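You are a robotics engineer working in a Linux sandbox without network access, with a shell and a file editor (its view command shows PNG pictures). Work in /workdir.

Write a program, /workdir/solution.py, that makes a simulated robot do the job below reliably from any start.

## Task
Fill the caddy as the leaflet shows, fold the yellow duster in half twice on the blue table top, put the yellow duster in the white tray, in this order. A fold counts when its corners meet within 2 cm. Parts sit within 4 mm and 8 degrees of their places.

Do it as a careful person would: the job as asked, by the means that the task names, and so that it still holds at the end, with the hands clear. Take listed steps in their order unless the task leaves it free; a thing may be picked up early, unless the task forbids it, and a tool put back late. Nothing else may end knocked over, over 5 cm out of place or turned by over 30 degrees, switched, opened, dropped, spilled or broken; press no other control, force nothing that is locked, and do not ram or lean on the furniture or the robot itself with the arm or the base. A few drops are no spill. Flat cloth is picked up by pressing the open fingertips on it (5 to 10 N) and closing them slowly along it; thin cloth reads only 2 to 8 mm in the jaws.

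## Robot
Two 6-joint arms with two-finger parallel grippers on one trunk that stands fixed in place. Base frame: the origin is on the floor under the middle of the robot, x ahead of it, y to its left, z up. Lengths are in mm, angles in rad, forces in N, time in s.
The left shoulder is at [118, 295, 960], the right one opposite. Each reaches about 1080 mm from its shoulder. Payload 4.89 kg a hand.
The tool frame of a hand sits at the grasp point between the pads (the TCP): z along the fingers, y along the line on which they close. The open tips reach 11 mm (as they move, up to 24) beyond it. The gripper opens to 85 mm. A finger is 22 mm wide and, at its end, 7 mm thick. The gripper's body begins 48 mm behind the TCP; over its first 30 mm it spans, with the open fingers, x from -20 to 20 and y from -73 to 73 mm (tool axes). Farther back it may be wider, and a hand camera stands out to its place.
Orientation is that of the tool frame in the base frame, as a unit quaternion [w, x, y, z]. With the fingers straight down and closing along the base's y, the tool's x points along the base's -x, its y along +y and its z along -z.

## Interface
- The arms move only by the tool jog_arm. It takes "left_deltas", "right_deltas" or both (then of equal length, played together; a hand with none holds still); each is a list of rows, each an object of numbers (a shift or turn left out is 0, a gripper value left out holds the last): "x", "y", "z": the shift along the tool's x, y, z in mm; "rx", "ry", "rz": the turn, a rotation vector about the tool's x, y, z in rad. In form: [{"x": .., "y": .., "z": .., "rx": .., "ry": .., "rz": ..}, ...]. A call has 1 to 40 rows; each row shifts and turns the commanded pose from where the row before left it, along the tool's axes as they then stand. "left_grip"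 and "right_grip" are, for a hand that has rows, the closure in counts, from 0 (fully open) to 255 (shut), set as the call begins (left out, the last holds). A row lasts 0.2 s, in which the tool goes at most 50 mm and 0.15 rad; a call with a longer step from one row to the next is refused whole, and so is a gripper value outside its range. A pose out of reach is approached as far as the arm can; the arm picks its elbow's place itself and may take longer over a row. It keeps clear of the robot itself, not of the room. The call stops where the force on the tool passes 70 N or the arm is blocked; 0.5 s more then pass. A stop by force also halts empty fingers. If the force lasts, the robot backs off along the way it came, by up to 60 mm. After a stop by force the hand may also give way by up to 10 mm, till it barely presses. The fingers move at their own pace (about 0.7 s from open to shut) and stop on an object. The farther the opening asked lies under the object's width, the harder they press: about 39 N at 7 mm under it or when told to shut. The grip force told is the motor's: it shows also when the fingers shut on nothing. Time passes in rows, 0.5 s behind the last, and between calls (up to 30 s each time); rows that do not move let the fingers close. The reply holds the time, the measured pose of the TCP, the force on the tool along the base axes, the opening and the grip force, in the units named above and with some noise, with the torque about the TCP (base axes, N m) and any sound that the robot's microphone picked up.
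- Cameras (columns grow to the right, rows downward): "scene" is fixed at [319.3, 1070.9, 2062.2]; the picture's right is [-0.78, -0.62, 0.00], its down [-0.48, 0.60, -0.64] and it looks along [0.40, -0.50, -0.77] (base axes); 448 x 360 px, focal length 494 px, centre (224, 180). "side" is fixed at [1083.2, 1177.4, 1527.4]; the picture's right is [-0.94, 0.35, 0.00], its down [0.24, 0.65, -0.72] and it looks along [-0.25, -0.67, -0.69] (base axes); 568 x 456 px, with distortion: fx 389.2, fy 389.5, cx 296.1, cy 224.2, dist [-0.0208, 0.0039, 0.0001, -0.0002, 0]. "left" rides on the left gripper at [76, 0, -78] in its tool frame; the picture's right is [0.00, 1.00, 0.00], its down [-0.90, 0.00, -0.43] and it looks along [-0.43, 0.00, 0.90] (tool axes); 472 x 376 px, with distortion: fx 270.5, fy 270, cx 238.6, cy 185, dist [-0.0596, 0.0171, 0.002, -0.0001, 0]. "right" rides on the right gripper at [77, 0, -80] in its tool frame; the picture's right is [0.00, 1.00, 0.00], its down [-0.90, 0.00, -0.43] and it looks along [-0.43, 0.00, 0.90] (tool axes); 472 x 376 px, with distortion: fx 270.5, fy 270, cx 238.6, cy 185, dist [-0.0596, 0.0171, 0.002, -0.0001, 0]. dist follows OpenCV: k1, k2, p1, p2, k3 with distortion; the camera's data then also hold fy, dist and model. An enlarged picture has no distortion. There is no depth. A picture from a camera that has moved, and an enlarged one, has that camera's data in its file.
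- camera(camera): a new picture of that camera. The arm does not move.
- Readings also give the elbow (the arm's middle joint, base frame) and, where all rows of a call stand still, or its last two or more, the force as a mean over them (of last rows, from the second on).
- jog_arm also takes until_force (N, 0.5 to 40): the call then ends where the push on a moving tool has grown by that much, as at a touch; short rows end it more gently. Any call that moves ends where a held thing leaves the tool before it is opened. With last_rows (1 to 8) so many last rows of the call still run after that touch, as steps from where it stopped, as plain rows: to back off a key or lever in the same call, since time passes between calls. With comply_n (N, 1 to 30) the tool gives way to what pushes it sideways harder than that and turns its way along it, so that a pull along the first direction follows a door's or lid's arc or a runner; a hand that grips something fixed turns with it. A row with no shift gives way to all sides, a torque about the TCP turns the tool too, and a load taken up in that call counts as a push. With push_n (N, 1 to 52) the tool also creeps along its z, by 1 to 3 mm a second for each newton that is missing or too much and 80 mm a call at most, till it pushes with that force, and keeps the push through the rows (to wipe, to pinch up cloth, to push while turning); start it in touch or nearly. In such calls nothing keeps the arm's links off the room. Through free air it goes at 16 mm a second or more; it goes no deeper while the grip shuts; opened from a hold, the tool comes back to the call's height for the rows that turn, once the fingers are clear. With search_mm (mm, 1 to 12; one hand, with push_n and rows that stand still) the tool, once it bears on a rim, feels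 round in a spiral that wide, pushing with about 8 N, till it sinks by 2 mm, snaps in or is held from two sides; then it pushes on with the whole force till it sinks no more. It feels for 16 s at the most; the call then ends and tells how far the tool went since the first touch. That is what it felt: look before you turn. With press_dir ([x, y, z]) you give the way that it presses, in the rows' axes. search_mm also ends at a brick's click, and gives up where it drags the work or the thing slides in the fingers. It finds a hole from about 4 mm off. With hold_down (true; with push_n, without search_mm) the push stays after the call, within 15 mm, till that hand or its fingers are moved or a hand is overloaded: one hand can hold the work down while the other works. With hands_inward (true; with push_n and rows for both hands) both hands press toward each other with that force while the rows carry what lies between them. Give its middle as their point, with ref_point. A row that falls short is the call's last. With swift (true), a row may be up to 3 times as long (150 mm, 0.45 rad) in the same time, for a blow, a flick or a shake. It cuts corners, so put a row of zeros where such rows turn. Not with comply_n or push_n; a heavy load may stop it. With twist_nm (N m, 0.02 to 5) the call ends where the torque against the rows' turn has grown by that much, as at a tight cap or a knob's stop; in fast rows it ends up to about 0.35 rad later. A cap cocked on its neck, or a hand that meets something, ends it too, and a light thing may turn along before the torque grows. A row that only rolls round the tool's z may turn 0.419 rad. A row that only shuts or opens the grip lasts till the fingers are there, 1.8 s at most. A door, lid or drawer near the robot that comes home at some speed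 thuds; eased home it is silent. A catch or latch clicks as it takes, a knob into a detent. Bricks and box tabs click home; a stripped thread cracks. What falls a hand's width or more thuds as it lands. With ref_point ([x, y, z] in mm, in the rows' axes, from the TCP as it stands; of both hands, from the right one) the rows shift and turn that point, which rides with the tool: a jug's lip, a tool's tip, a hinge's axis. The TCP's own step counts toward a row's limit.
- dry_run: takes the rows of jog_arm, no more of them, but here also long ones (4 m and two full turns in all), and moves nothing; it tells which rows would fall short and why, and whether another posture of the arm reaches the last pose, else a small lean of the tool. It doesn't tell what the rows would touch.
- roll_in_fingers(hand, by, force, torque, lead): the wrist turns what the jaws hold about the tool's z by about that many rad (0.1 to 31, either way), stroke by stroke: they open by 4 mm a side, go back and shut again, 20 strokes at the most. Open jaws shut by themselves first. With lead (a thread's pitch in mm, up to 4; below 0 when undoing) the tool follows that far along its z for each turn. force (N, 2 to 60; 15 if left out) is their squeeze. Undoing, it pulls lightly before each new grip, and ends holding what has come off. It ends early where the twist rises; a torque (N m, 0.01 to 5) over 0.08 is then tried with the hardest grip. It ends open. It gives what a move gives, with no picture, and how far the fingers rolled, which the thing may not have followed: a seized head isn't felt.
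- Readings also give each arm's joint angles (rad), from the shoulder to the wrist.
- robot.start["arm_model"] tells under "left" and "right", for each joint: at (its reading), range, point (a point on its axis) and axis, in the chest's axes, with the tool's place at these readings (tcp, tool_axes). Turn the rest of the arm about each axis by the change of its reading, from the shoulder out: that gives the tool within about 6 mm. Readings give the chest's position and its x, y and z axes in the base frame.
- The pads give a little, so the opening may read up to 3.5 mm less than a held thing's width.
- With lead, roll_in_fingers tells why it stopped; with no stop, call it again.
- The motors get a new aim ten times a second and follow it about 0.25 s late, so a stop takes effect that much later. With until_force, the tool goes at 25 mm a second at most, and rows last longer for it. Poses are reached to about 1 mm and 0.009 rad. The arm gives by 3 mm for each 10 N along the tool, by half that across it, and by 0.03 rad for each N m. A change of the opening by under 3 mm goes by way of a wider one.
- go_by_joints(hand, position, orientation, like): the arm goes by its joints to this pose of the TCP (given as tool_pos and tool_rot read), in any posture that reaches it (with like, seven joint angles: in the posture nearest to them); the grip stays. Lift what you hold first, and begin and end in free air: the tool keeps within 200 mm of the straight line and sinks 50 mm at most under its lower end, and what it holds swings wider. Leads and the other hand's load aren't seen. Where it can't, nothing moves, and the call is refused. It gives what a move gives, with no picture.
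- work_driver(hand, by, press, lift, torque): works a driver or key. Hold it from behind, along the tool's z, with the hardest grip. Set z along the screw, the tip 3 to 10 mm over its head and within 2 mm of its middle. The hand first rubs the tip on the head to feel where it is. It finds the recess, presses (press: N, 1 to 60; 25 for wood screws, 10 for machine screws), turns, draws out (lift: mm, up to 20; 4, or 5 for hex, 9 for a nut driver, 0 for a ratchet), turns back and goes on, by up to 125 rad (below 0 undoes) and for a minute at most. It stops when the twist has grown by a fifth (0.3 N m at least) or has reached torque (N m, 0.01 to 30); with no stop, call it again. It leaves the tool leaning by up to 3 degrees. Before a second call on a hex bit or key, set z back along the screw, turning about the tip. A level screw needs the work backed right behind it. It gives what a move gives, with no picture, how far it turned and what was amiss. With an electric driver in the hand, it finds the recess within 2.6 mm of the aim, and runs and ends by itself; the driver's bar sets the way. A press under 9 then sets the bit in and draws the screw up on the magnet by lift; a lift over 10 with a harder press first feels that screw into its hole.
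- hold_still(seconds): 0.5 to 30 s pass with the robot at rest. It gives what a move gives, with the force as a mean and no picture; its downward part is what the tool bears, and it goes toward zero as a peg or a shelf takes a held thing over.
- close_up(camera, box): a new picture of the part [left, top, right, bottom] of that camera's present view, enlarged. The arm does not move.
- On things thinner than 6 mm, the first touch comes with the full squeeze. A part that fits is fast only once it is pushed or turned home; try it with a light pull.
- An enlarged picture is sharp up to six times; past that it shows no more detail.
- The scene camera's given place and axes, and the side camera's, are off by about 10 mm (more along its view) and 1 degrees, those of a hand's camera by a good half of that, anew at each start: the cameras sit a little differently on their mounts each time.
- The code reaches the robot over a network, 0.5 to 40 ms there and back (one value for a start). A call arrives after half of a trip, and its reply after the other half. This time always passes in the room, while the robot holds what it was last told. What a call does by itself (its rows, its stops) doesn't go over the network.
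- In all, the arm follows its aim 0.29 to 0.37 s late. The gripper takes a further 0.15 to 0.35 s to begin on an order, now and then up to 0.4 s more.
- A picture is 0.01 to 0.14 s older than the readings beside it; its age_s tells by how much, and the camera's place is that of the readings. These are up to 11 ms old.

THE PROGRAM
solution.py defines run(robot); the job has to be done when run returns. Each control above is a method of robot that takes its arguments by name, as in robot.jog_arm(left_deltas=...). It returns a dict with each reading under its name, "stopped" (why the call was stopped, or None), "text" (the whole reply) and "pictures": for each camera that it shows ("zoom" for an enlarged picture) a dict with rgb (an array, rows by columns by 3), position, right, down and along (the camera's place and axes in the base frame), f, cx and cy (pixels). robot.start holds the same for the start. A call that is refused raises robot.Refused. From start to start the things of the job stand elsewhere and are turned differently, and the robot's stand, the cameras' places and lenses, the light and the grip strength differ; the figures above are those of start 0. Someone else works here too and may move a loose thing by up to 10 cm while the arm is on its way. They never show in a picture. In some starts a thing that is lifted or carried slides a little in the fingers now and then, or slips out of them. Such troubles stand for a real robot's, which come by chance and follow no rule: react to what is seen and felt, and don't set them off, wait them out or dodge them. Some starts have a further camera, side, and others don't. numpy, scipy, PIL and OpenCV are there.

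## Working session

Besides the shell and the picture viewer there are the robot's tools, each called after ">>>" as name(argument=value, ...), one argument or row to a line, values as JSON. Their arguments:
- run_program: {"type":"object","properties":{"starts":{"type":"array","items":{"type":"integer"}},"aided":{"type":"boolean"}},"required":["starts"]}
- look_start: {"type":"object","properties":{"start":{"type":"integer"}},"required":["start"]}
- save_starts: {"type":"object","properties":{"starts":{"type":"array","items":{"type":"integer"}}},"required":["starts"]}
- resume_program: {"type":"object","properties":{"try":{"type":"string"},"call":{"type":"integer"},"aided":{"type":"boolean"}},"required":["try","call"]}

Start 0 reads:
time_s: 0.0
left_tool_pos: [442.1, 449.4, 1100.1]
left_tool_rot: [0.0, 0.0, 1.0, 0.0]
left_ft_force: [0.6, -0.4, 0.0]
left_ft_torque: [-0.01, -0.01, -0.02]
left_grip_width: 85.3
left_gripper_force: 0.1
left_joint angles: [-0.435, -0.318, 0.0, 1.943, 1.627, 1.571, -0.435]
left_elbow: [-56.0, 357.9, 1363.9]
right_tool_pos: [560.1, 6.8, 1089.1]
right_tool_rot: [0.0, 0.0, 1.0, 0.001]
right_ft_force: [0.9, -0.6, 0.3]
right_ft_torque: [-0.01, 0.02, 0.0]
right_grip_width: 85.4
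right_gripper_force: 0.1
right_joint angles: [0.501, 0.367, 0.0, 1.271, 1.637, 1.569, 0.501]
right_elbow: [191.4, -341.6, 1353.7]
chest position: [0.0, 0.1, 960.1]
chest axes: [[1.0, 0.0, 0.0], [0.0, 1.0, 0.0], [0.0, 0.0, 1.0]]
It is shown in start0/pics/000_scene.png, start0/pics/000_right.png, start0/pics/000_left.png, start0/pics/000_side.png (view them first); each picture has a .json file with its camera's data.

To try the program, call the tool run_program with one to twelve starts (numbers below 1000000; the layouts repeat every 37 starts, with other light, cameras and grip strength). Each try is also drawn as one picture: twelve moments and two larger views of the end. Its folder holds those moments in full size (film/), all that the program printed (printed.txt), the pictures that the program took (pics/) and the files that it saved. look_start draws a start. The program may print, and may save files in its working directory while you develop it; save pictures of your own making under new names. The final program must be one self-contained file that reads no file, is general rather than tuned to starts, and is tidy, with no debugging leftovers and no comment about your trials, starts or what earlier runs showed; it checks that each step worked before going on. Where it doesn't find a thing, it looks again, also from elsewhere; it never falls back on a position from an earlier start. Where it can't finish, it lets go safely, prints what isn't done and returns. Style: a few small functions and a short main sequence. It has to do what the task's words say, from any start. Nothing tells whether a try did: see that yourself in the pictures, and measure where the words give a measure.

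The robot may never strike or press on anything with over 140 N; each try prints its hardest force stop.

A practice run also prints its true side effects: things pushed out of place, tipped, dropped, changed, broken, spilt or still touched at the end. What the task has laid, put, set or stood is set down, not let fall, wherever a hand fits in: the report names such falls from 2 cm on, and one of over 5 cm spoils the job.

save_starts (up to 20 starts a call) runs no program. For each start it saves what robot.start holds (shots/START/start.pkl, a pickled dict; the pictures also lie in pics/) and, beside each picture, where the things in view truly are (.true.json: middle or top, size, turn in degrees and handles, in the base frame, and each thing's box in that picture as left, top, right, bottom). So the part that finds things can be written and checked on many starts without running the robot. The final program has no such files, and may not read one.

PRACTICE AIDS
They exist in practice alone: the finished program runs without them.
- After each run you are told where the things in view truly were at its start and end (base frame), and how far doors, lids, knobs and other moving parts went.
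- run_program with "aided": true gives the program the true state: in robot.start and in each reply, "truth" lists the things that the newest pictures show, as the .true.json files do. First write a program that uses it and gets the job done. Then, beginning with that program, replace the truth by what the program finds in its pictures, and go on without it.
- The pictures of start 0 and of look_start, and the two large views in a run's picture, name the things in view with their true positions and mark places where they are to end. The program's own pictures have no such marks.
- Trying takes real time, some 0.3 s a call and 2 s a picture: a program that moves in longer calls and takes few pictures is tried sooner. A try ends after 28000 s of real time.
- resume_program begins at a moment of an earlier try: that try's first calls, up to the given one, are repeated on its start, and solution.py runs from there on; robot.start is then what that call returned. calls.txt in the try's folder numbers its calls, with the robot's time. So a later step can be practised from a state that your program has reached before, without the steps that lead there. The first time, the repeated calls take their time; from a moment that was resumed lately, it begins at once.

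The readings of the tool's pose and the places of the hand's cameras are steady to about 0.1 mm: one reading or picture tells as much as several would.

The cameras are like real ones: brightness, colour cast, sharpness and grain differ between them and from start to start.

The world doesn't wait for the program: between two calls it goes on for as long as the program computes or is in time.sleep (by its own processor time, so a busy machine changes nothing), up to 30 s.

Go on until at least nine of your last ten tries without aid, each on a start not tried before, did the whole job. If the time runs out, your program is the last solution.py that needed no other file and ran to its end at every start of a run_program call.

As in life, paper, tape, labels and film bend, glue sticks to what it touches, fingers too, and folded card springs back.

```bash
cd /workdir; ls -laR . | head -50; cat start0/pics/*.json; nproc; free -g; python3 -V; pip list 2>/dev/null
```

```text
.:
total 16
drwxr-xr-x  4 agent agent 4096 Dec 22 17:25 .
drwxr-xr-x 22 root  root  4096 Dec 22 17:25 ..
drwxr-xr-x  2 agent agent 4096 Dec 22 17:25 pics
drwxr-xr-x  3 agent agent 4096 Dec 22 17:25 start0

./pics:
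total 8
drwxr-xr-x 2 agent agent 4096 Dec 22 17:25 .
drwxr-xr-x 4 agent agent 4096 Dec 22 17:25 ..

./start0:
total 12
drwxr-xr-x 3 agent agent 4096 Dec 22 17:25 .
drwxr-xr-x 4 agent agent 4096 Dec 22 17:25 ..
drwxr-xr-x 2 agent agent 4096 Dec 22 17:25 pics

./start0/pics:
total 1100
drwxr-xr-x 2 agent agent   4096 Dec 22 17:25 .
drwxr-xr-x 3 agent agent   4096 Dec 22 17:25 ..
-rw-r--r-- 1 agent agent    271 Jan  1  1970 000_left.json
-rw-r--r-- 1 agent agent 231640 Jan  1  1970 000_left.png
-rw-r--r-- 1 agent agent    268 Jan  1  1970 000_right.json
-rw-r--r-- 1 agent agent 222598 Jan  1  1970 000_right.png
-rw-r--r-- 1 agent agent    198 Jan  1  1970 000_scene.json
-rw-r--r-- 1 agent agent 251732 Jan  1  1970 000_scene.png
-rw-r--r-- 1 agent agent    277 Jan  1  1970 000_side.json
-rw-r--r-- 1 agent agent 385428 Jan  1  1970 000_side.png
{"position": [365.4, 448.6, 1178.2], "right": [0.0006, 1.0, 0.0004], "down": [0.9027, -0.0008, 0.4303], "along": [0.4303, 0.0001, -0.9027], "f": 270.5, "cx": 238.6, "cy": 185.0, "fy": 270.0, "dist": [-0.0596, 0.0171, 0.002, -0.0001, 0], "model": "radial", "age_s": 0.125}{"position": [483.0, 6.5, 1169.5], "right": [0.0012, 1.0, 0.0017], "down": [0.9027, -0.0018, 0.4301], "along": [0.4301, 0.001, -0.9027], "f": 270.5, "cx": 238.6, "cy": 185.0, "fy": 270.0, "dist": [-0.0596, 0.0171, 0.002, -0.0001, 0], "model": "radial", "age_s": 0.117}{"position": [319.3, 1070.9, 2062.2], "right": [-0.7836, -0.6213, 0.0], "down": [-0.4785, 0.6035, -0.6378], "along": [0.3963, -0.4998, -0.7702], "f": 494.5, "cx": 224.0, "cy": 180.0, "age_s": 0.122}{"position": [1083.2, 1177.4, 1527.4], "right": [-0.9366, 0.3505, 0.0], "down": [0.2434, 0.6505, -0.7194], "along": [-0.2521, -0.6738, -0.6946], "f": 389.2, "cx": 296.1, "cy": 224.2, "fy": 389.5, "dist": [-0.0208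, 0.0039, 0.0001, -0.0002, 0], "model": "radial", "age_s": 0.112}2
               total        used        free      shared  buff/cache   available
Mem:               3           0           3           0           0           3
Swap:              0           0           0
Python 3.13.15
```

View /workdir/start0/pics/000_scene.png

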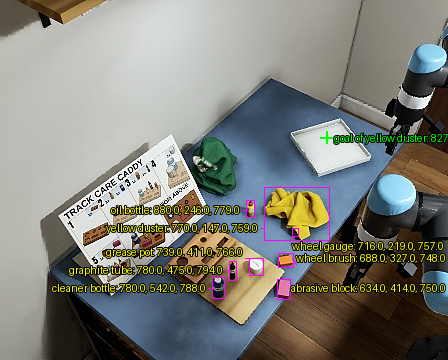

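View /workdir/start0/pics/000_right.png

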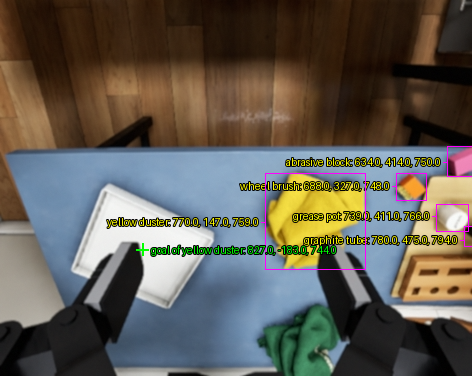

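View /workdir/start0/pics/000_left.png

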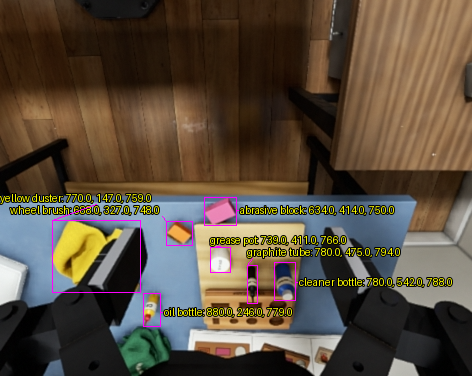

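View /workdir/start0/pics/000_side.png

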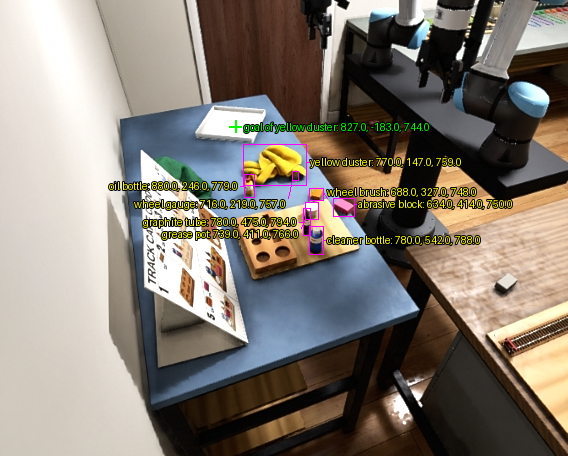

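>>> save_starts(
  starts=[0,1,2,3,4,5,6,7,8,9,10,11,12,13,14,15,16,17,18,19],
)

```text
shots/0: start.pkl, pics/000_scene.true.json, pics/000_right.true.json, pics/000_left.true.json, pics/000_side.true.json
shots/1: start.pkl, pics/000_scene.true.json, pics/000_right.true.json, pics/000_left.true.json, pics/000_side.true.json
shots/2: start.pkl, pics/000_scene.true.json, pics/000_right.true.json, pics/000_left.true.json, pics/000_side.true.json
shots/3: start.pkl, pics/000_scene.true.json, pics/000_right.true.json, pics/000_left.true.json, pics/000_side.true.json
shots/4: start.pkl, pics/000_scene.true.json, pics/000_right.true.json, pics/000_left.true.json, pics/000_side.true.json
shots/5: start.pkl, pics/000_scene.true.json, pics/000_right.true.json, pics/000_left.true.json, pics/000_side.true.json
shots/6: start.pkl, pics/000_scene.true.json, pics/000_right.true.json, pics/000_left.true.json, pics/000_side.true.json
shots/7: start.pkl, pics/000_scene.true.json, pics/000_right.true.json, pics/000_left.true.json, pics/000_side.true.json
shots/8: start.pkl, pics/000_scene.true.json, pics/000_right.true.json, pics/000_left.true.json, pics/000_side.true.json
shots/9: start.pkl, pics/000_scene.true.json, pics/000_right.true.json, pics/000_left.true.json, pics/000_side.true.json
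shots/10: start.pkl, pics/000_scene.true.json, pics/000_right.true.json, pics/000_left.true.json, pics/000_side.true.json
shots/11: start.pkl, pics/000_scene.true.json, pics/000_right.true.json, pics/000_left.true.json, pics/000_side.true.json
shots/12: start.pkl, pics/000_scene.true.json, pics/000_right.true.json, pics/000_left.true.json, pics/000_side.true.json
shots/13: start.pkl, pics/000_scene.true.json, pics/000_right.true.json, pics/000_left.true.json, pics/000_side.true.json
shots/14: start.pkl, pics/000_scene.true.json, pics/000_right.true.json, pics/000_left.true.json, pics/000_side.true.json
shots/15: start.pkl, pics/000_scene.true.json, pics/000_right.true.json, pics/000_left.true.json, pics/000_side.true.json
shots/16: start.pkl, pics/000_scene.true.json, pics/000_right.true.json, pics/000_left.true.json, pics/000_side.true.json
shots/17: start.pkl, pics/000_scene.true.json, pics/000_right.true.json, pics/000_left.true.json, pics/000_side.true.json
shots/18: start.pkl, pics/000_scene.true.json, pics/000_right.true.json, pics/000_left.true.json, pics/000_side.true.json
shots/19: start.pkl, pics/000_scene.true.json, pics/000_right.true.json, pics/000_left.true.json, pics/000_side.true.json
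```

>>> look_start(
  start=1,
)

```text
time_s: 0.0
left_tool_pos: [441.6, 434.2, 1005.4]
left_tool_rot: [0.0, 0.0, 1.0, 0.0]
left_ft_force: [-0.1, -0.3, 0.1]
left_ft_torque: [0.06, 0.02, 0.02]
left_grip_width: 85.2
left_gripper_force: 0.0
left_joint angles: [-0.394, -0.274, 0.0, 2.161, 1.887, 1.571, -0.394]
left_elbow: [-45.5, 371.5, 1369.5]
right_tool_pos: [455.0, -573.9, 1090.9]
right_tool_rot: [0.0, -0.001, 1.0, 0.0]
right_ft_force: [0.5, 0.3, 0.3]
right_ft_torque: [0.03, -0.01, -0.01]
right_grip_width: 85.4
right_gripper_force: 0.0
right_joint angles: [-0.693, -0.208, 0.0, 1.888, 1.681, 1.571, -0.695]
right_elbow: [-2.0, -360.1, 1375.8]
chest position: [-0.0, 0.0, 960.1]
chest axes: [[1.0, 0.0004, 0.0], [-0.0004, 1.0, 0.0], [0.0, 0.0, 1.0]]
pictures: runs/002_start1/pics/000_scene.png, runs/002_start1/pics/000_right.png, runs/002_start1/pics/000_left.png, runs/002_start1/pics/000_side.png
```

>>> save_starts(
  starts=[20,21,22,23,24,25,26,27,28,29,30,31,32,33,34,35,36],
)

```text
shots/20: start.pkl, pics/000_scene.true.json, pics/000_right.true.json, pics/000_left.true.json, pics/000_side.true.json
shots/21: start.pkl, pics/000_scene.true.json, pics/000_right.true.json, pics/000_left.true.json, pics/000_side.true.json
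shots/22: start.pkl, pics/000_scene.true.json, pics/000_right.true.json, pics/000_left.true.json, pics/000_side.true.json
shots/23: start.pkl, pics/000_scene.true.json, pics/000_right.true.json, pics/000_left.true.json, pics/000_side.true.json
shots/24: start.pkl, pics/000_scene.true.json, pics/000_right.true.json, pics/000_left.true.json, pics/000_side.true.json
shots/25: start.pkl, pics/000_scene.true.json, pics/000_right.true.json, pics/000_left.true.json, pics/000_side.true.json
shots/26: start.pkl, pics/000_scene.true.json, pics/000_right.true.json, pics/000_left.true.json, pics/000_side.true.json
shots/27: start.pkl, pics/000_scene.true.json, pics/000_right.true.json, pics/000_left.true.json, pics/000_side.true.json
shots/28: start.pkl, pics/000_scene.true.json, pics/000_right.true.json, pics/000_left.true.json, pics/000_side.true.json
shots/29: start.pkl, pics/000_scene.true.json, pics/000_right.true.json, pics/000_left.true.json, pics/000_side.true.json
shots/30: start.pkl, pics/000_scene.true.json, pics/000_right.true.json, pics/000_left.true.json, pics/000_side.true.json
shots/31: start.pkl, pics/000_scene.true.json, pics/000_right.true.json, pics/000_left.true.json, pics/000_side.true.json
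shots/32: start.pkl, pics/000_scene.true.json, pics/000_right.true.json, pics/000_left.true.json, pics/000_side.true.json
shots/33: start.pkl, pics/000_scene.true.json, pics/000_right.true.json, pics/000_left.true.json, pics/000_side.true.json
shots/34: start.pkl, pics/000_scene.true.json, pics/000_right.true.json, pics/000_left.true.json, pics/000_side.true.json
shots/35: start.pkl, pics/000_scene.true.json, pics/000_right.true.json, pics/000_left.true.json, pics/000_side.true.json
shots/36: start.pkl, pics/000_scene.true.json, pics/000_right.true.json, pics/000_left.true.json, pics/000_side.true.json
```

```bash
cd /workdir; mkdir -p tools view; cat > tools/mosaic.py <<'E'
import sys, cv2, numpy as np
def mosaic(files, cols, out, scale=1.0, labels=None):
    ims=[cv2.imread(f) if isinstance(f,str) else f for f in files]
    ims=[np.zeros((10,10,3),np.uint8) if i is None else i for i in ims]
    ims=[cv2.resize(i,None,fx=scale,fy=scale,interpolation=cv2.INTER_CUBIC if scale>1 else cv2.INTER_AREA) if scale!=1 else i for i in ims]
    h=max(i.shape[0] for i in ims); w=max(i.shape[1] for i in ims)
    rows=(len(ims)+cols-1)//cols
    M=np.zeros((rows*h,cols*w,3),np.uint8)
    for k,i in enumerate(ims):
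        r,c=divmod(k,cols); M[r*h:r*h+i.shape[0],c*w:c*w+i.shape[1]]=i
        if labels: cv2.putText(M,str(labels[k]),(c*w+3,r*h+16),0,0.55,(0,0,255),2)
    cv2.imwrite(out,M)
if __name__=='__main__':
    fs=sys.argv[4:]
    mosaic(fs,int(sys.argv[2]),sys.argv[1],float(sys.argv[3]),[f.split('/')[-1][:-4] for f in fs])
E
python3 -c "
import sys; sys.path.insert(0,'tools')
from mosaic import *
for k in range(3):
    r=range(k*12,min(37,k*12+12+(k==2)))
    mosaic([f'shots/{i}/pics/000_scene.png' for i in r],4,f'view/sc{k}.png',1,list(r))
"
python3 - <<'E'
import json,glob
for i in range(37):
    T={}
    for f in glob.glob(f'shots/{i}/pics/*.true.json'):
        for t in json.load(open(f))['things']: T[t['name']]=t
    print('---',i,len(glob.glob(f'shots/{i}/pics/*.true.json')))
    for n,t in T.items():
        if 'duster' in n: print('  ',n,t['centre'],t['own_corners'],t['lies_open'],t['top_z'])
        else: print('  ',n,t.get('centre',t.get('top')),t['size'],t['yaw'],t.get('tilt'),t.get('foot_top_z'))
E
```

```text
--- 0 4
   cleaner bottle [780.0, 542.0, 788.0] [33.0, 33.0, 78.0] -90.0 0 [749.0, 827.0]
   oil bottle [880.0, 246.0, 779.0] [25.0, 25.0, 78.0] -74.0 0 [740.0, 818.0]
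   graphite tube [780.0, 475.0, 794.0] [19.0, 19.0, 90.0] -90.0 0 [749.0, 839.0]
   wheel gauge [716.0, 219.0, 757.0] [14.0, 22.0, 34.0] 149.0 0 [740.0, 774.0]
   grease pot [739.0, 411.0, 766.0] [39.0, 39.0, 34.0] -6.0 0 [749.0, 783.0]
   abrasive block [634.0, 414.0, 750.0] [50.0, 20.0, 32.0] -63.0 90 [740.0, 760.0]
   wheel brush [688.0, 327.0, 748.0] [40.0, 16.0, 36.0] -131.0 90 [740.0, 756.0]
   yellow duster [770.0, 147.0, 759.0] [[815.0, 170.0, 741.0], [859.0, 103.0, 763.0], [701.0, 148.0, 741.0], [686.0, 237.0, 753.0]] 0.24 793.0
   blue table top [930.0, 200.0, 740.0] [1190.0, 610.0] -90.0 None None
   white tray inside [827.0, -183.0, 744.0] [212.0, 212.0] -120.0 None None
--- 1 4
   cleaner bottle [719.0, -377.0, 779.0] [33.0, 33.0, 78.0] -168.0 0 [740.0, 818.0]
   oil bottle [728.0, -165.0, 788.0] [25.0, 25.0, 78.0] -165.0 0 [749.0, 827.0]
   graphite tube [817.0, -215.0, 794.0] [19.0, 19.0, 90.0] -135.0 0 [749.0, 839.0]
   wheel gauge [733.0, -87.0, 757.0] [14.0, 22.0, 34.0] 148.0 0 [740.0, 774.0]
   grease pot [629.0, -376.0, 757.0] [39.0, 39.0, 34.0] 149.0 0 [740.0, 774.0]
   abrasive block [767.0, -199.0, 765.0] [50.0, 20.0, 32.0] 14.0 0 [749.0, 781.0]
   wheel brush [684.0, -144.0, 758.0] [40.0, 16.0, 36.0] -137.0 0 [740.0, 776.0]
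   yellow duster [577.0, -444.0, 758.0] [[626.0, -456.0, 741.0], [610.0, -534.0, 763.0], [519.0, -391.0, 741.0], [575.0, -326.0, 741.0]] 0.24 795.0
   blue table top [729.0, -516.0, 740.0] [1190.0, 610.0] -135.0 None None
   white tray inside [339.0, -697.0, 744.0] [212.0, 212.0] -130.0 None None
   model shunter [597.0, 690.0, 794.0] [113.0, 33.0, 43.0] -45.0 0 [773.0, 816.0]
   open wagon [728.0, 559.0, 785.0] [101.0, 32.0, 25.0] -45.0 0 [773.0, 797.0]
   white tray [339.0, -697.0, 751.0] [220.0, 220.0, 22.0] -130.0 0 [740.0, 762.0]
   track rubber [785.0, 304.0, 760.0] [50.0, 28.0, 20.0] -30.0 0 [750.0, 770.0]
--- 2 4
   cleaner bottle [829.0, -203.0, 788.0] [33.0, 33.0, 78.0] -135.0 0 [749.0, 827.0]
   oil bottle [633.0, -248.0, 788.0] [25.0, 25.0, 78.0] 40.0 0 [749.0, 827.0]
   graphite tube [781.0, -251.0, 794.0] [19.0, 19.0, 90.0] -135.0 0 [749.0, 839.0]
   wheel gauge [752.0, -336.0, 766.0] [14.0, 22.0, 34.0] 137.0 0 [749.0, 783.0]
   grease pot [659.0, -479.0, 757.0] [39.0, 39.0, 34.0] 68.0 0 [740.0, 774.0]
   abrasive block [692.0, -214.0, 765.0] [50.0, 20.0, 32.0] -91.0 0 [749.0, 781.0]
   wheel brush [728.0, -285.0, 767.0] [40.0, 16.0, 36.0] -69.0 0 [749.0, 785.0]
   yellow duster [541.0, -478.0, 758.0] [[590.0, -491.0, 741.0], [574.0, -571.0, 762.0], [468.0, -412.0, 741.0], [539.0, -363.0, 742.0]] 0.24 802.0
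   blue table top [693.0, -551.0, 740.0] [1190.0, 610.0] -135.0 None None
   white tray inside [310.0, -754.0, 744.0] [212.0, 212.0] -128.0 None None
   white tray [310.0, -754.0, 751.0] [220.0, 220.0, 22.0] -128.0 0 [740.0, 762.0]
--- 3 4
   cleaner bottle [803.0, 249.0, 779.0] [33.0, 33.0, 78.0] 68.0 0 [740.0, 818.0]
   oil bottle [635.0, 267.0, 752.0] [25.0, 25.0, 78.0] 179.0 90 [740.0, 765.0]
   graphite tube [730.0, 425.0, 794.0] [19.0, 19.0, 90.0] -90.0 0 [749.0, 839.0]
   wheel gauge [623.0, 369.0, 766.0] [14.0, 22.0, 34.0] -119.0 0 [749.0, 783.0]
   grease pot [740.0, 367.0, 766.0] [39.0, 39.0, 34.0] 95.0 0 [749.0, 783.0]
   abrasive block [640.0, 428.0, 765.0] [50.0, 20.0, 32.0] -90.0 0 [749.0, 781.0]
   wheel brush [687.0, 425.0, 767.0] [40.0, 16.0, 36.0] -90.0 0 [749.0, 785.0]
   yellow duster [723.0, 95.0, 758.0] [[765.0, 120.0, 741.0], [810.0, 53.0, 763.0], [641.0, 91.0, 741.0], [654.0, 184.0, 741.0]] 0.23 797.0
   blue table top [880.0, 150.0, 740.0] [1190.0, 610.0] -90.0 None None
   white tray inside [815.0, -184.0, 744.0] [212.0, 212.0] -116.0 None None
   small parts board [765.0, 420.0, 744.0] [220.0, 300.0, 9.0] -90.0 0 [740.0, 749.0]
   white tray [815.0, -184.0, 751.0] [220.0, 220.0, 22.0] -116.0 0 [740.0, 762.0]
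--- 4 4
   cleaner bottle [829.0, -203.0, 788.0] [33.0, 33.0, 78.0] -135.0 0 [749.0, 827.0]
   oil bottle [666.0, -340.0, 779.0] [25.0, 25.0, 78.0] -28.0 0 [740.0, 818.0]
   graphite tube [781.0, -251.0, 794.0] [19.0, 19.0, 90.0] -135.0 0 [749.0, 839.0]
   wheel gauge [689.0, -267.0, 766.0] [14.0, 22.0, 34.0] 101.0 0 [749.0, 783.0]
   grease pot [731.0, -324.0, 766.0] [39.0, 39.0, 34.0] 30.0 0 [749.0, 783.0]
   abrasive block [690.0, -208.0, 765.0] [50.0, 20.0, 32.0] -123.0 0 [749.0, 781.0]
   wheel brush [586.0, -367.0, 758.0] [40.0, 16.0, 36.0] 179.0 0 [740.0, 776.0]
   yellow duster [544.0, -480.0, 758.0] [[591.0, -491.0, 741.0], [575.0, -570.0, 763.0], [487.0, -424.0, 741.0], [556.0, -366.0, 741.0]] 0.23 797.0
   blue table top [693.0, -551.0, 740.0] [1190.0, 610.0] -135.0 None None
   white tray inside [307.0, -776.0, 744.0] [212.0, 212.0] -153.0 None None
   white tray [307.0, -776.0, 751.0] [220.0, 220.0, 22.0] -153.0 0 [740.0, 762.0]Traceback (most recent call last):
  File "<stdin>", line 9, in <module>
KeyError: 'size'
```

View /workdir/view/sc0.png

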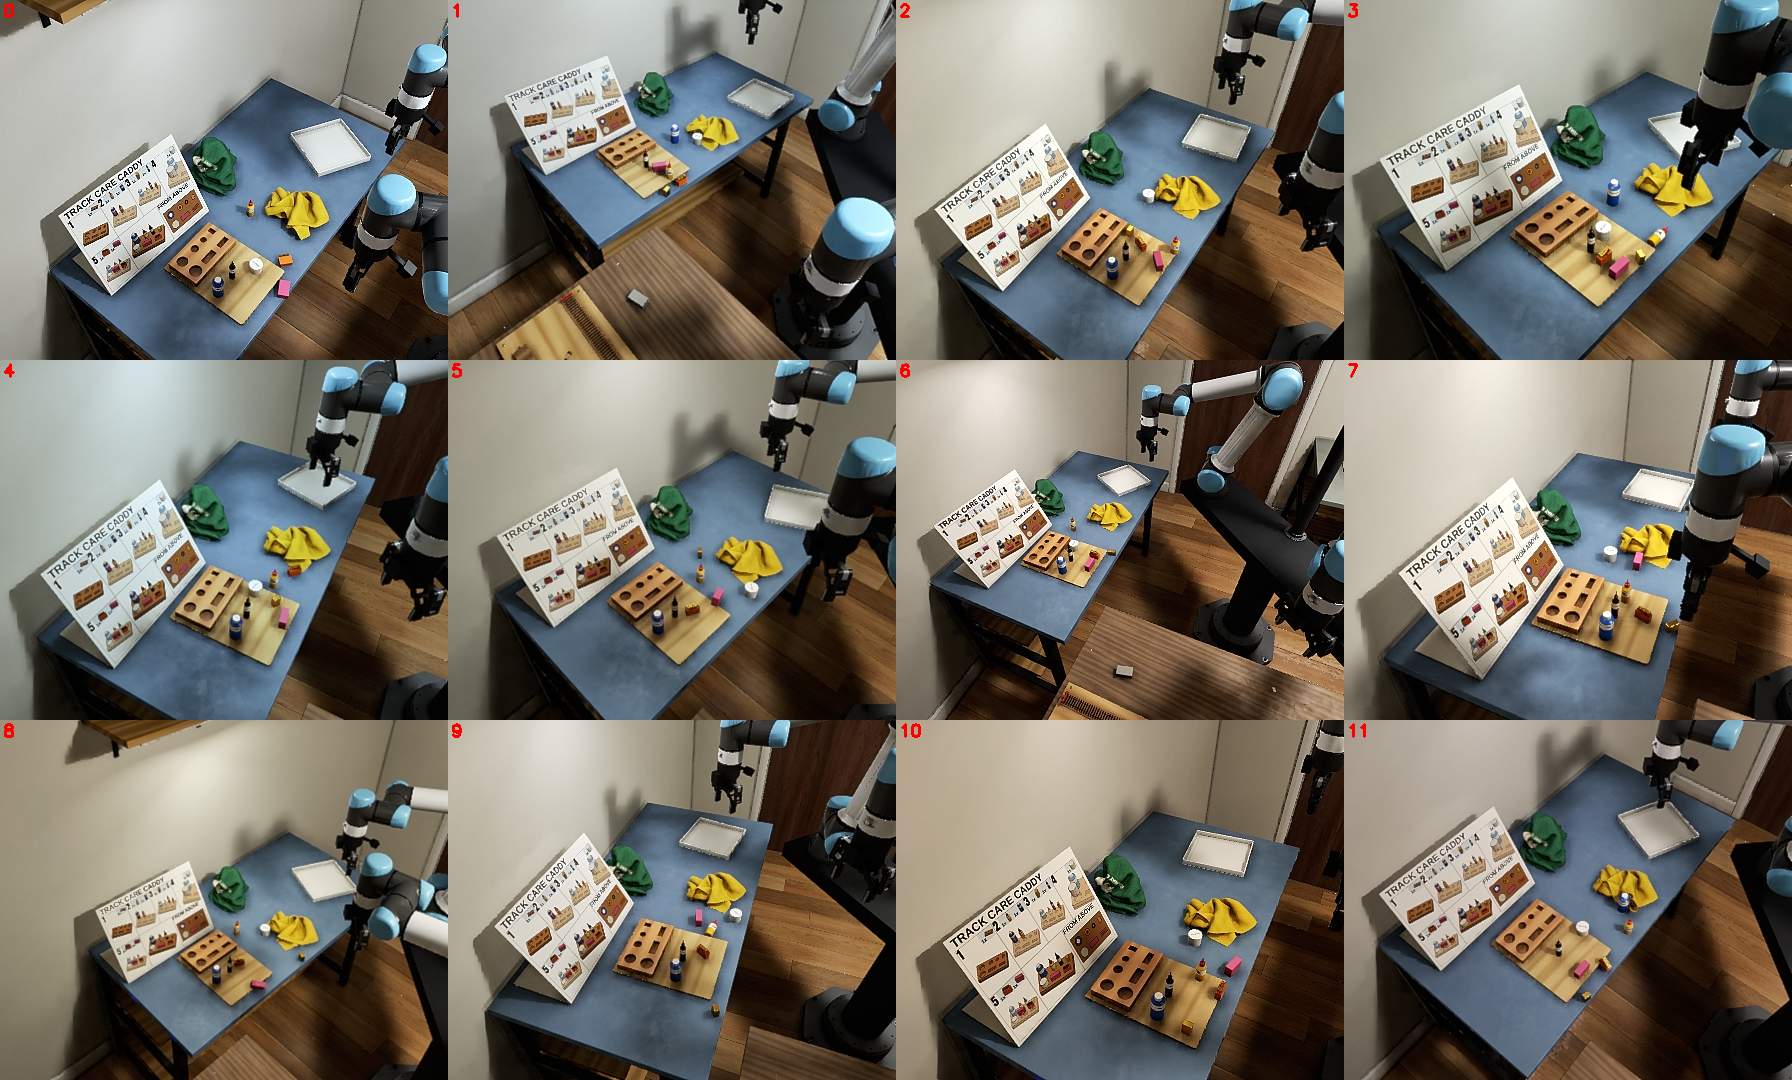

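```bash
cd /workdir; cat > tools/truth.py <<'E'
import json,glob,numpy as np
def truth(i):
    T={}
    for f in glob.glob(f'/workdir/shots/{i}/pics/*.true.json'):
        for t in json.load(open(f))['things']: T[t['name']]=t
    return T
def tframe(T):
    t=T['blue table top']; a=np.radians(t['yaw']+90)
    R=np.array([[np.cos(a),-np.sin(a),0],[np.sin(a),np.cos(a),0],[0,0,1]]); o=np.array(t['top'])
    return R,o,t['yaw']+90
E
python3 - <<'E'
import sys; sys.path.insert(0,'tools')
from truth import *
import pickle
names=set()
for i in range(37):
    T=truth(i); names|=set(T)
    R,o,a=tframe(T)
    s=f'{i:2d} cams{len(glob.glob(f"shots/{i}/pics/*.true.json"))} tab {o.astype(int).tolist()} {a:.0f} |'
    for n in ['cleaner bottle','oil bottle','graphite tube','wheel gauge','grease pot','abrasive block','wheel brush','white tray inside','yellow duster']:
        if n not in T: s+=' '+n[:3]+' ???'; continue
        t=T[n]; p=(np.array(t.get('centre',t.get('top')))-o)@R
        s+=f" {n.split()[0][:3] if 'wheel' not in n else n[6:9]}({p[0]:.0f},{p[1]:.0f}"+(f",{(t['yaw']-a+180)%360-180:.0f}" if 'yaw' in t and n in('wheel gauge','abrasive block','wheel brush','white tray inside') else '')+(f",L{t['tilt']}" if t.get('tilt') else '')+')'
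    print(s)
print(names)
for i in range(37):
    T=truth(i)
    for n in T:
        if n in ('small parts board',) or 'cad' in n or 'green' in n or 'leaf' in n:
            R,o,a=tframe(T); t=T[n]; print(i,n,((np.array(t['centre'])-o)@R).round(),t.get('size'),t.get('yaw',0)-a)
E
```

```text
 0 cams4 tab [930, 200, 740] 0 | cle(-150,342) oil(-50,46) gra(-150,275) gau(-214,19,149) gre(-191,211) abr(-296,214,-63,L90) bru(-242,127,-131,L90) whi(-103,-383,-120) yel(-160,-53)
 1 cams4 tab [729, -516, 740] -45 | cle(-105,91) oil(-249,247) gra(-151,275) gau(-301,306,-167) gre(-170,28) abr(-197,251,59) bru(-295,231,-92) whi(-148,-404,-85) yel(-158,-57)
 2 cams4 tab [693, -551, 740] -45 | cle(-150,342) oil(-257,172) gra(-150,274) gau(-110,194,-178) gre(-75,27) abr(-239,238,-46) bru(-163,213,-24) whi(-127,-414,-83) yel(-159,-56)
 3 cams4 tab [880, 150, 740] 0 | cle(-77,99) oil(-245,117,L90) gra(-150,275) gau(-257,219,-119) gre(-140,217) abr(-240,278,-90) bru(-193,275,-90) whi(-65,-334,-116) yel(-157,-55)
 4 cams4 tab [693, -551, 740] -45 | cle(-150,342) oil(-168,130) gra(-150,274) gau(-204,198,146) gre(-134,187) abr(-245,240,-78) bru(-206,54,-136) whi(-114,-432,-108) yel(-156,-55)
 5 cams4 tab [764, -481, 740] -45 | cle(-151,342) oil(-110,119) gra(-151,275) gau(-40,38,43) gre(-257,53) abr(-202,147,110,L15) bru(-180,232,-117) whi(-143,-412,-65) yel(-157,-55)
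 6 cams4 tab [764, -551, 740] -45 | cle(-150,342) oil(-57,95) gra(-150,274) gau(-288,168,-74,L90) gre(-128,209) abr(-240,278,-90) bru(-232,219,-180) whi(-108,-384,-123) yel(-156,-56)
 7 cams4 tab [880, 150, 740] 0 | cle(-150,342) oil(-160,210) gra(-150,275) gau(-293,250,139,L90) gre(-65,53) abr(-150,50,-85) bru(-219,254,-16) whi(-110,-401,-94) yel(-157,-55)
 8 cams4 tab [764, -481, 740] -45 | cle(-151,342) oil(-24,113) gra(-151,275) gau(-292,28,-105) gre(-100,27) abr(-274,254,-132,L21) bru(-150,226,-117) whi(-60,-411,-114) yel(-158,-58)
 9 cams4 tab [693, -551, 740] -45 | cle(-150,342) oil(-204,120,L90) gra(-150,274) gau(-286,412,35) gre(-265,50) abr(-151,100,107) bru(-203,237,150) whi(-78,-387,-98) yel(-156,-56)
10 cams4 tab [880, 250, 740] 0 | cle(-150,342) oil(-200,185) gra(-150,275) gau(-230,350,-90) gre(-137,61) abr(-266,112,76) bru(-263,210,89) whi(-51,-406,-83) yel(-157,-55)
11 cams4 tab [729, -516, 740] -45 | cle(-204,11) oil(-266,72) gra(-151,275) gau(-301,333,-16) gre(-158,168) abr(-240,277,-90) bru(-282,217,162,L17) whi(-103,-365,-115) yel(-158,-54)
12 cams4 tab [693, -551, 740] -45 | cle(-150,342) oil(-209,95) gra(-150,274) gau(-199,221,-151) gre(-275,244,L26) abr(-134,122,-147,L90) bru(-264,49,76) whi(-57,-330,-82) yel(-156,-56)
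13 cams4 tab [880, 150, 740] 0 | cle(-150,342) oil(-198,224) gra(-150,275) gau(-284,188,139) gre(-211,13) abr(-240,278,-90) bru(-273,78,99) whi(-64,-385,-65) yel(-159,-54)
14 cams4 tab [880, 150, 740] 0 | cle(-150,342) oil(-120,121,L90) gra(-150,275) gau(-262,124,-64) gre(-80,59) abr(-169,182,-88) bru(-226,212,69) whi(-141,-404,-93) yel(-157,-55)
15 cams4 tab [880, 250, 740] 0 | cle(-287,192) oil(-269,131) gra(-150,275) gau(-202,273,179) gre(-174,174) abr(-263,254,-155) bru(-276,498,-70) whi(-65,-348,-80) yel(-157,-55)
16 cams4 tab [729, -516, 740] -45 | cle(-151,342) oil(-168,13) gra(-151,275) gau(-245,245,67) gre(-167,201) abr(-269,105,-80) bru(-21,82,-23) whi(-133,-429,-78) yel(-158,-53)
17 cams4 tab [729, -516, 740] -45 | cle(-199,195) oil(-310,206,L90) gra(-151,275) gau(-115,246,128) gre(-127,173) abr(-255,93,143) bru(-276,271,-179,L23) whi(-146,-374,-84) yel(-157,-55)
18 cams4 tab [693, -551, 740] -45 | cle(-150,342) oil(-150,65) gra(-150,274) gau(-297,270,-3) gre(-264,117) abr(-148,204,-47) bru(-272,477,-111) whi(-51,-417,-62) yel(-156,-56)
19 cams4 tab [880, 150, 740] 0 | cle(-138,80) oil(-156,16) gra(-150,275) gau(-230,350,-90) gre(-137,188) abr(-213,243,-6) bru(-278,157,-92) whi(-111,-419,-93) yel(-157,-56)
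20 cams4 tab [930, 250, 740] 0 | cle(-150,342) oil(-264,229) gra(-150,275) gau(-158,233,-57) gre(-261,100) abr(-182,162,-179) bru(-115,200,92) whi(-76,-331,-119) yel(-157,-55)
21 cams4 tab [930, 250, 740] 0 | cle(-290,235) oil(-215,242) gra(-150,275) gau(-255,54,-138) gre(-150,202) abr(-48,109,154) bru(-188,59,-179,L90) whi(-58,-415,-126) yel(-158,-56)
22 cams4 tab [980, 200, 740] 0 | cle(-150,342) oil(-256,166) gra(-150,275) gau(-109,192,-2) gre(-250,229) abr(-21,97,-47) bru(-193,275,-90) whi(-74,-372,-87) yel(-157,-55)
23 cams4 tab [930, 200, 740] 0 | cle(-217,91,L90) oil(-224,223) gra(-150,275) gau(-295,205,14,L90) gre(-88,61) abr(-276,5,-127) bru(-276,272,-162,L21) whi(-109,-351,-112) yel(-157,-55)
24 cams4 tab [930, 200, 740] 0 | cle(-150,342) oil(-178,193) gra(-150,275) gau(-252,96,-107) gre(-284,209) abr(-240,278,-90) bru(-55,45,-136) whi(-129,-367,-115) yel(-157,-55)
25 cams4 tab [880, 150, 740] 0 | cle(-150,342) oil(-270,65) gra(-150,275) gau(-246,189,2) gre(-166,68) abr(-240,278,-90) bru(-156,167,-134) whi(-58,-376,-97) yel(-157,-55)
26 cams4 tab [930, 200, 740] 0 | cle(-207,181) oil(-217,76) gra(-150,275) gau(-230,350,-90) gre(-150,202) abr(-298,189,98,L90) bru(-262,96,-74) whi(-131,-346,-61) yel(-157,-55)
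27 cams4 tab [693, -551, 740] -45 | cle(-150,342) oil(-191,119,L90) gra(-150,274) gau(-230,350,-90) gre(-227,213) abr(-240,278,-90) bru(-239,21,22) whi(-52,-375,-104) yel(-156,-55)
28 cams4 tab [764, -481, 740] -45 | cle(-151,342) oil(-261,200) gra(-151,275) gau(-281,132,50) gre(-130,212) abr(-240,279,-90) bru(-130,129,-161,L90) whi(-104,-361,-103) yel(-157,-55)
29 cams4 tab [880, 150, 740] 0 | cle(-150,342) oil(-256,93) gra(-150,275) gau(-230,350,-90) gre(-191,93) abr(-240,278,-90) bru(-159,23,6) whi(-122,-418,-54) yel(-158,-56)
30 cams4 tab [729, -516, 740] -45 | cle(-291,139) oil(-205,221) gra(-151,275) gau(-226,274,85) gre(-151,202) abr(-230,11,120) bru(-127,35,127) whi(-133,-414,-89) yel(-158,-54)
31 cams4 tab [880, 150, 740] 0 | cle(-260,2) oil(-295,207) gra(-150,275) gau(-113,241,148) gre(-231,79) abr(-63,21,16) bru(-205,214,-135) whi(-131,-331,-105) yel(-159,-56)
32 cams4 tab [880, 150, 740] 0 | cle(-150,342) oil(-196,204) gra(-150,275) gau(-294,338,51) gre(-115,4) abr(-276,193,174,L17) bru(-287,105,-16) whi(-128,-348,-125) yel(-157,-62)
33 cams4 tab [880, 150, 740] 0 | cle(-150,342) oil(-237,120,L90) gra(-150,275) gau(-145,7,-163) gre(-187,143,L17) abr(-252,255,171) bru(-257,72,-99) whi(-75,-416,-116) yel(-158,-57)
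34 cams4 tab [880, 150, 740] 0 | cle(-150,342) oil(-78,43) gra(-150,275) gau(-142,99,-38) gre(-134,214) abr(-235,261,-15) bru(-204,83,60) whi(-77,-437,-82) yel(-157,-55)
35 cams4 tab [930, 200, 740] 0 | cle(-294,254) oil(-141,26) gra(-150,275) gau(-230,350,-90) gre(-16,107) abr(-228,237,63) bru(-236,125,22,L90) whi(-76,-390,-56) yel(-157,-55)
36 cams4 tab [880, 150, 740] 0 | cle(-150,342) oil(-289,179) gra(-150,275) gau(-216,260,131) gre(-14,58) abr(-275,97,-47) bru(-208,29,126) whi(-96,-400,-97) yel(-158,-56)
{'white tray', 'blue table top', 'green t-shirt', 'abrasive block', 'small parts board', 'grease pot', 'model shunter', 'track rubber', 'wheel gauge', 'cleaner bottle', 'yellow duster', 'graphite tube', 'open wagon', 'oil bottle', 'track care caddy', 'white tray inside', 'wheel brush'}
3 small parts board [-115.  270.    4.] [220.0, 300.0, 9.0] -90.0
4 green t-shirt [169. -30.  35.] None 45.0
5 green t-shirt [168. -30.  35.] None 45.0
7 small parts board [-115.  270.    4.] [220.0, 300.0, 9.0] -90.0
7 track care caddy [-32. 270.  20.] [196.0, 112.0, 22.0] -90.0
9 green t-shirt [169. -30.  35.] None 45.0
12 green t-shirt [169. -30.  35.] None 45.0
13 small parts board [-115.  270.    4.] [220.0, 300.0, 9.0] -90.0
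13 track care caddy [-32. 270.  20.] [196.0, 112.0, 22.0] -90.0
14 small parts board [-115.  270.    4.] [220.0, 300.0, 9.0] -90.0
15 small parts board [-115.  270.    4.] [220.0, 300.0, 9.0] -90.0
16 green t-shirt [168. -30.  35.] None 45.0
18 small parts board [-115.  270.    4.] [220.0, 300.0, 9.0] -90.0
19 small parts board [-115.  270.    4.] [220.0, 300.0, 9.0] -90.0
20 small parts board [-115.  270.    4.] [220.0, 300.0, 9.0] -90.0
21 small parts board [-115.  270.    4.] [220.0, 300.0, 9.0] -90.0
22 small parts board [-115.  270.    4.] [220.0, 300.0, 9.0] -90.0
23 small parts board [-115.  270.    4.] [220.0, 300.0, 9.0] -90.0
23 track care caddy [-32. 270.  20.] [196.0, 112.0, 22.0] -90.0
24 small parts board [-115.  270.    4.] [220.0, 300.0, 9.0] -90.0
25 small parts board [-115.  270.    4.] [220.0, 300.0, 9.0] -90.0
25 track care caddy [-32. 270.  20.] [196.0, 112.0, 22.0] -90.0
27 small parts board [-115.  270.    4.] [220.0, 300.0, 9.0] -90.0
29 small parts board [-115.  270.    4.] [220.0, 300.0, 9.0] -90.0
29 track care caddy [-32. 270.  20.] [196.0, 112.0, 22.0] -90.0
31 small parts board [-115.  270.    4.] [220.0, 300.0, 9.0] -90.0
31 track care caddy [-32. 270.  20.] [196.0, 112.0, 22.0] -90.0
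32 small parts board [-115.  270.    4.] [220.0, 300.0, 9.0] -90.0
33 small parts board [-115.  270.    4.] [220.0, 300.0, 9.0] -90.0
33 track care caddy [-32. 270.  20.] [196.0, 112.0, 22.0] -90.0
34 small parts board [-115.  270.    4.] [220.0, 300.0, 9.0] -90.0
34 track care caddy [-32. 270.  20.] [196.0, 112.0, 22.0] -90.0
35 small parts board [-115.  270.    4.] [220.0, 300.0, 9.0] -90.0
36 small parts board [-115.  270.    4.] [220.0, 300.0, 9.0] -90.0
```

```bash
cd /workdir; cat > solution.py <<'E'
import numpy as np, cv2, pickle
def run(robot):
    print([m for m in dir(robot) if not m.startswith('_')])
    print(robot.start.get('truth'))
    r=robot.close_up(camera='scene',box=[50,130,220,300])
    print(r['text']); print({k:v for k,v in r['pictures']['zoom'].items() if k!='rgb'}, r['pictures']['zoom']['rgb'].shape)
    for b in ([50,180,140,270],[110,130,200,220],[80,210,170,300],[130,170,220,260],[160,220,250,310],[210,230,300,320],[255,175,345,250]):
        r=robot.close_up(camera='scene',box=b)
    r=robot.jog_arm(left_deltas=[{'x':-40,'z':0}]*8)
    print(r['text'], r['pictures'].keys())
    r=robot.camera(camera='left')
    print(r['text'], r['pictures'].keys())
E
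```

```text
(no output)
```

>>> run_program(
  starts=[0],
  aided=true,
)

```text
start 0: the program ran to its end; ended at 3 s after 10 calls; force stops 0; side effects: none; picture: runs/004_start0/film.png
truly, at the start (base frame, mm): cleaner bottle middle [780.0, 542.0, 788.0], turned -90.0 degrees; oil bottle middle [880.0, 246.0, 779.0], turned -74.0 degrees; graphite tube middle [780.0, 475.0, 794.0], turned -90.0 degrees; wheel gauge middle [716.0, 219.0, 757.0], turned 149.0 degrees; grease pot middle [739.0, 411.0, 766.0], turned -6.0 degrees; abrasive block middle [634.0, 414.0, 750.0], turned -63.0 degrees; wheel brush middle [688.0, 327.0, 748.0], turned -131.0 degrees; yellow duster middle [770.0, 147.0, 759.0], its own corners [[815.0, 170.0, 741.0], [859.0, 103.0, 763.0], [701.0, 148.0, 741.0], [686.0, 237.0, 753.0]], 24% lying open; blue table top top [930.0, 200.0, 740.0], turned -90.0 degrees; white tray inside top [827.0, -183.0, 744.0], turned -120.0 degrees
truly, at the end (base frame, mm): cleaner bottle middle [780.0, 542.0, 788.0], turned -90.0 degrees; oil bottle middle [880.0, 246.0, 779.0], turned -74.0 degrees; graphite tube middle [780.0, 475.0, 794.0], turned -90.0 degrees; wheel gauge middle [716.0, 219.0, 757.0], turned 149.0 degrees; grease pot middle [739.0, 411.0, 766.0], turned -6.0 degrees; abrasive block middle [634.0, 414.0, 750.0], turned -63.0 degrees; wheel brush middle [688.0, 327.0, 748.0], turned -131.0 degrees; yellow duster middle [770.0, 147.0, 759.0], its own corners [[815.0, 170.0, 741.0], [859.0, 103.0, 763.0], [701.0, 148.0, 741.0], [686.0, 237.0, 753.0]], 24% lying open; blue table top top [930.0, 200.0, 740.0], turned -90.0 degrees; white tray inside top [827.0, -183.0, 744.0], turned -120.0 degrees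; small parts board middle [815.0, 470.0, 744.0], turned -90.0 degrees; track care caddy middle [898.0, 470.0, 760.0], turned -90.0 degrees; caddy leaflet middle [1105.0, 525.0, 873.0], turned -94.0 degrees
t': 0, 'foot_top_z': [749.0, 827.0]}, {'name': 'oil bottle', 'centre': [880.0, 246.0, 779.0], 'size': [25.0, 25.0, 78.0], 'yaw': -74.0, 'tilt': 0, 'foot_top_z': [740.0, 818.0]}, {'name': 'graphite tube', 'centre': [780.0, 475.0, 794.0], 'size': [19.0, 19.0, 90.0], 'yaw': -90.0, 'tilt': 0, 'foot_top_z': [749.0, 839.0]}, {'name': 'wheel gauge', 'centre': [716.0, 219.0, 757.0], 'size': [14.0, 22.0, 34.0], 'yaw': 149.0, 'tilt': 0, 'foot_top_z': [740.0, 774.0]}, {'name': 'grease pot', 'centre': [739.0, 411.0, 766.0], 'size': [39.0, 39.0, 34.0], 'yaw': -6.0, 'tilt': 0, 'foot_top_z': [749.0, 783.0]}, {'name': 'abrasive block', 'centre': [634.0, 414.0, 750.0], 'size': [50.0, 20.0, 32.0], 'yaw': -63.0, 'tilt': 90, 'foot_top_z': [740.0, 760.0]}, {'name': 'wheel brush', 'centre': [688.0, 327.0, 748.0], 'size': [40.0, 16.0, 36.0], 'yaw': -131.0, 'tilt': 90, 'foot_top_z': [740.0, 756.0]}, {'name': 'yellow duster', 'centre': [770.0, 147.0, 759.0], 'corners': [[686.0, 237.0, 753.0], [662.0, 103.0, 743.0], [859.0, 103.0, 763.0], [851.0, 205.0, 758.0]], 'top_z': 793.0, 'own_corners': [[815.0, 170.0, 741.0], [859.0, 103.0, 763.0], [701.0, 148.0, 741.0], [686.0, 237.0, 753.0]], 'lies_open': 0.24}, {'name': 'blue table top', 'top': [930.0, 200.0, 740.0], 'size': [1190.0, 610.0], 'yaw': -90.0}, {'name': 'white tray inside', 'top': [827.0, -183.0, 744.0], 'size': [212.0, 212.0], 'yaw': -120.0}]
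2.12 times; it has an f, cx and cy of its own
{'position': array([ 319.3, 1070.9, 2062.2]), 'right': array([-0.7836, -0.6213,  0.    ]), 'down': array([-0.4785,  0.6035, -0.6378]), 'along': array([ 0.3963, -0.4998, -0.7702]), 'f': 1047.3, 'cx': 412.5, 'cy': 105.9, 'age_s': 0.105} (360, 448, 3)
time_s: 3.4
left_tool_pos: [760.0, 451.9, 1098.3]
left_tool_rot: [0.0, 0.0, 1.0, 0.0]
left_ft_force: [-0.6, 0.3, -0.4]
left_ft_torque: [-0.01, -0.01, -0.02]
left_grip_width: 85.3
left_gripper_force: 0.1
left_joint angles: [-0.237, 0.478, 0.0, 1.084, 1.562, 1.571, -0.237]
left_elbow: [253.0, 461.1, 1337.0]
right_tool_pos: [560.1, 6.9, 1089.1]
right_tool_rot: [0.0, 0.0, 1.0, 0.001]
right_ft_force: [0.0, -0.3, 0.0]
right_ft_torque: [-0.01, 0.01, -0.01]
right_grip_width: 85.4
right_gripper_force: 0.1
right_joint angles: [0.501, 0.367, 0.0, 1.271, 1.637, 1.569, 0.501]
right_elbow: [191.4, -341.6, 1353.7]
left joints allow a turn about the tool's z of: [2.793, -3.142]
chest position: [0.0, 0.1, 960.1]
chest axes: [[1.0, 0.0, 0.0], [0.0, 1.0, 0.0], [0.0, 0.0, 1.0]] dict_keys([])
taken dict_keys(['left'])
```

```bash
cd /workdir; ls -R runs/004_start0 | head -60; head -c 600 runs/004_start0/printed.txt; cat runs/004_start0/calls.txt; python3 tools/mosaic.py view/a.png 3 1.3 runs/004_start0/pics/*zoom.png runs/004_start0/pics/01*left.png
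```

```text
runs/004_start0:
calls.txt
film
film.png
pics
printed.txt
solution.py

runs/004_start0/film:
00_0s.png
01_0s.png
02_0s.png
03_0s.png
04_0s.png
05_0s.png
06_3s.png
07_3s.png
08_3s.png
09_3s.png
10_3s.png
11_3s.png

runs/004_start0/pics:
000_left.json
000_left.png
000_right.json
000_right.png
000_scene.json
000_scene.png
000_side.json
000_side.png
001_zoom.json
001_zoom.png
002_zoom.json
002_zoom.png
003_zoom.json
003_zoom.png
004_zoom.json
004_zoom.png
005_zoom.json
005_zoom.png
006_zoom.json
006_zoom.png
007_zoom.json
007_zoom.png
008_zoom.json
008_zoom.png
010_left.json
010_left.png
['Refused', 'start']
[{'name': 'cleaner bottle', 'centre': [780.0, 542.0, 788.0], 'size': [33.0, 33.0, 78.0], 'yaw': -90.0, 'tilt': 0, 'foot_top_z': [749.0, 827.0]}, {'name': 'oil bottle', 'centre': [880.0, 246.0, 779.0], 'size': [25.0, 25.0, 78.0], 'yaw': -74.0, 'tilt': 0, 'foot_top_z': [740.0, 818.0]}, {'name': 'graphite tube', 'centre': [780.0, 475.0, 794.0], 'size': [19.0, 19.0, 90.0], 'yaw': -90.0, 'tilt': 0, 'foot_top_z': [749.0, 839.0]}, {'name': 'wheel gauge', 'centre': [716.0, 219.0, 757.0], 'size': [14.0, 22.0, 34.0], 'yaw': 149.0, 'tilt': 0, 'foot_top_z': [740.0, 774.0]}, {'name': '1 0.1 s close_up
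2 0.1 s close_up
3 0.1 s close_up
4 0.1 s close_up
5 0.2 s close_up
6 0.2 s close_up
7 0.2 s close_up
8 0.3 s close_up
9 3.4 s jog_arm
10 3.4 s camera
```

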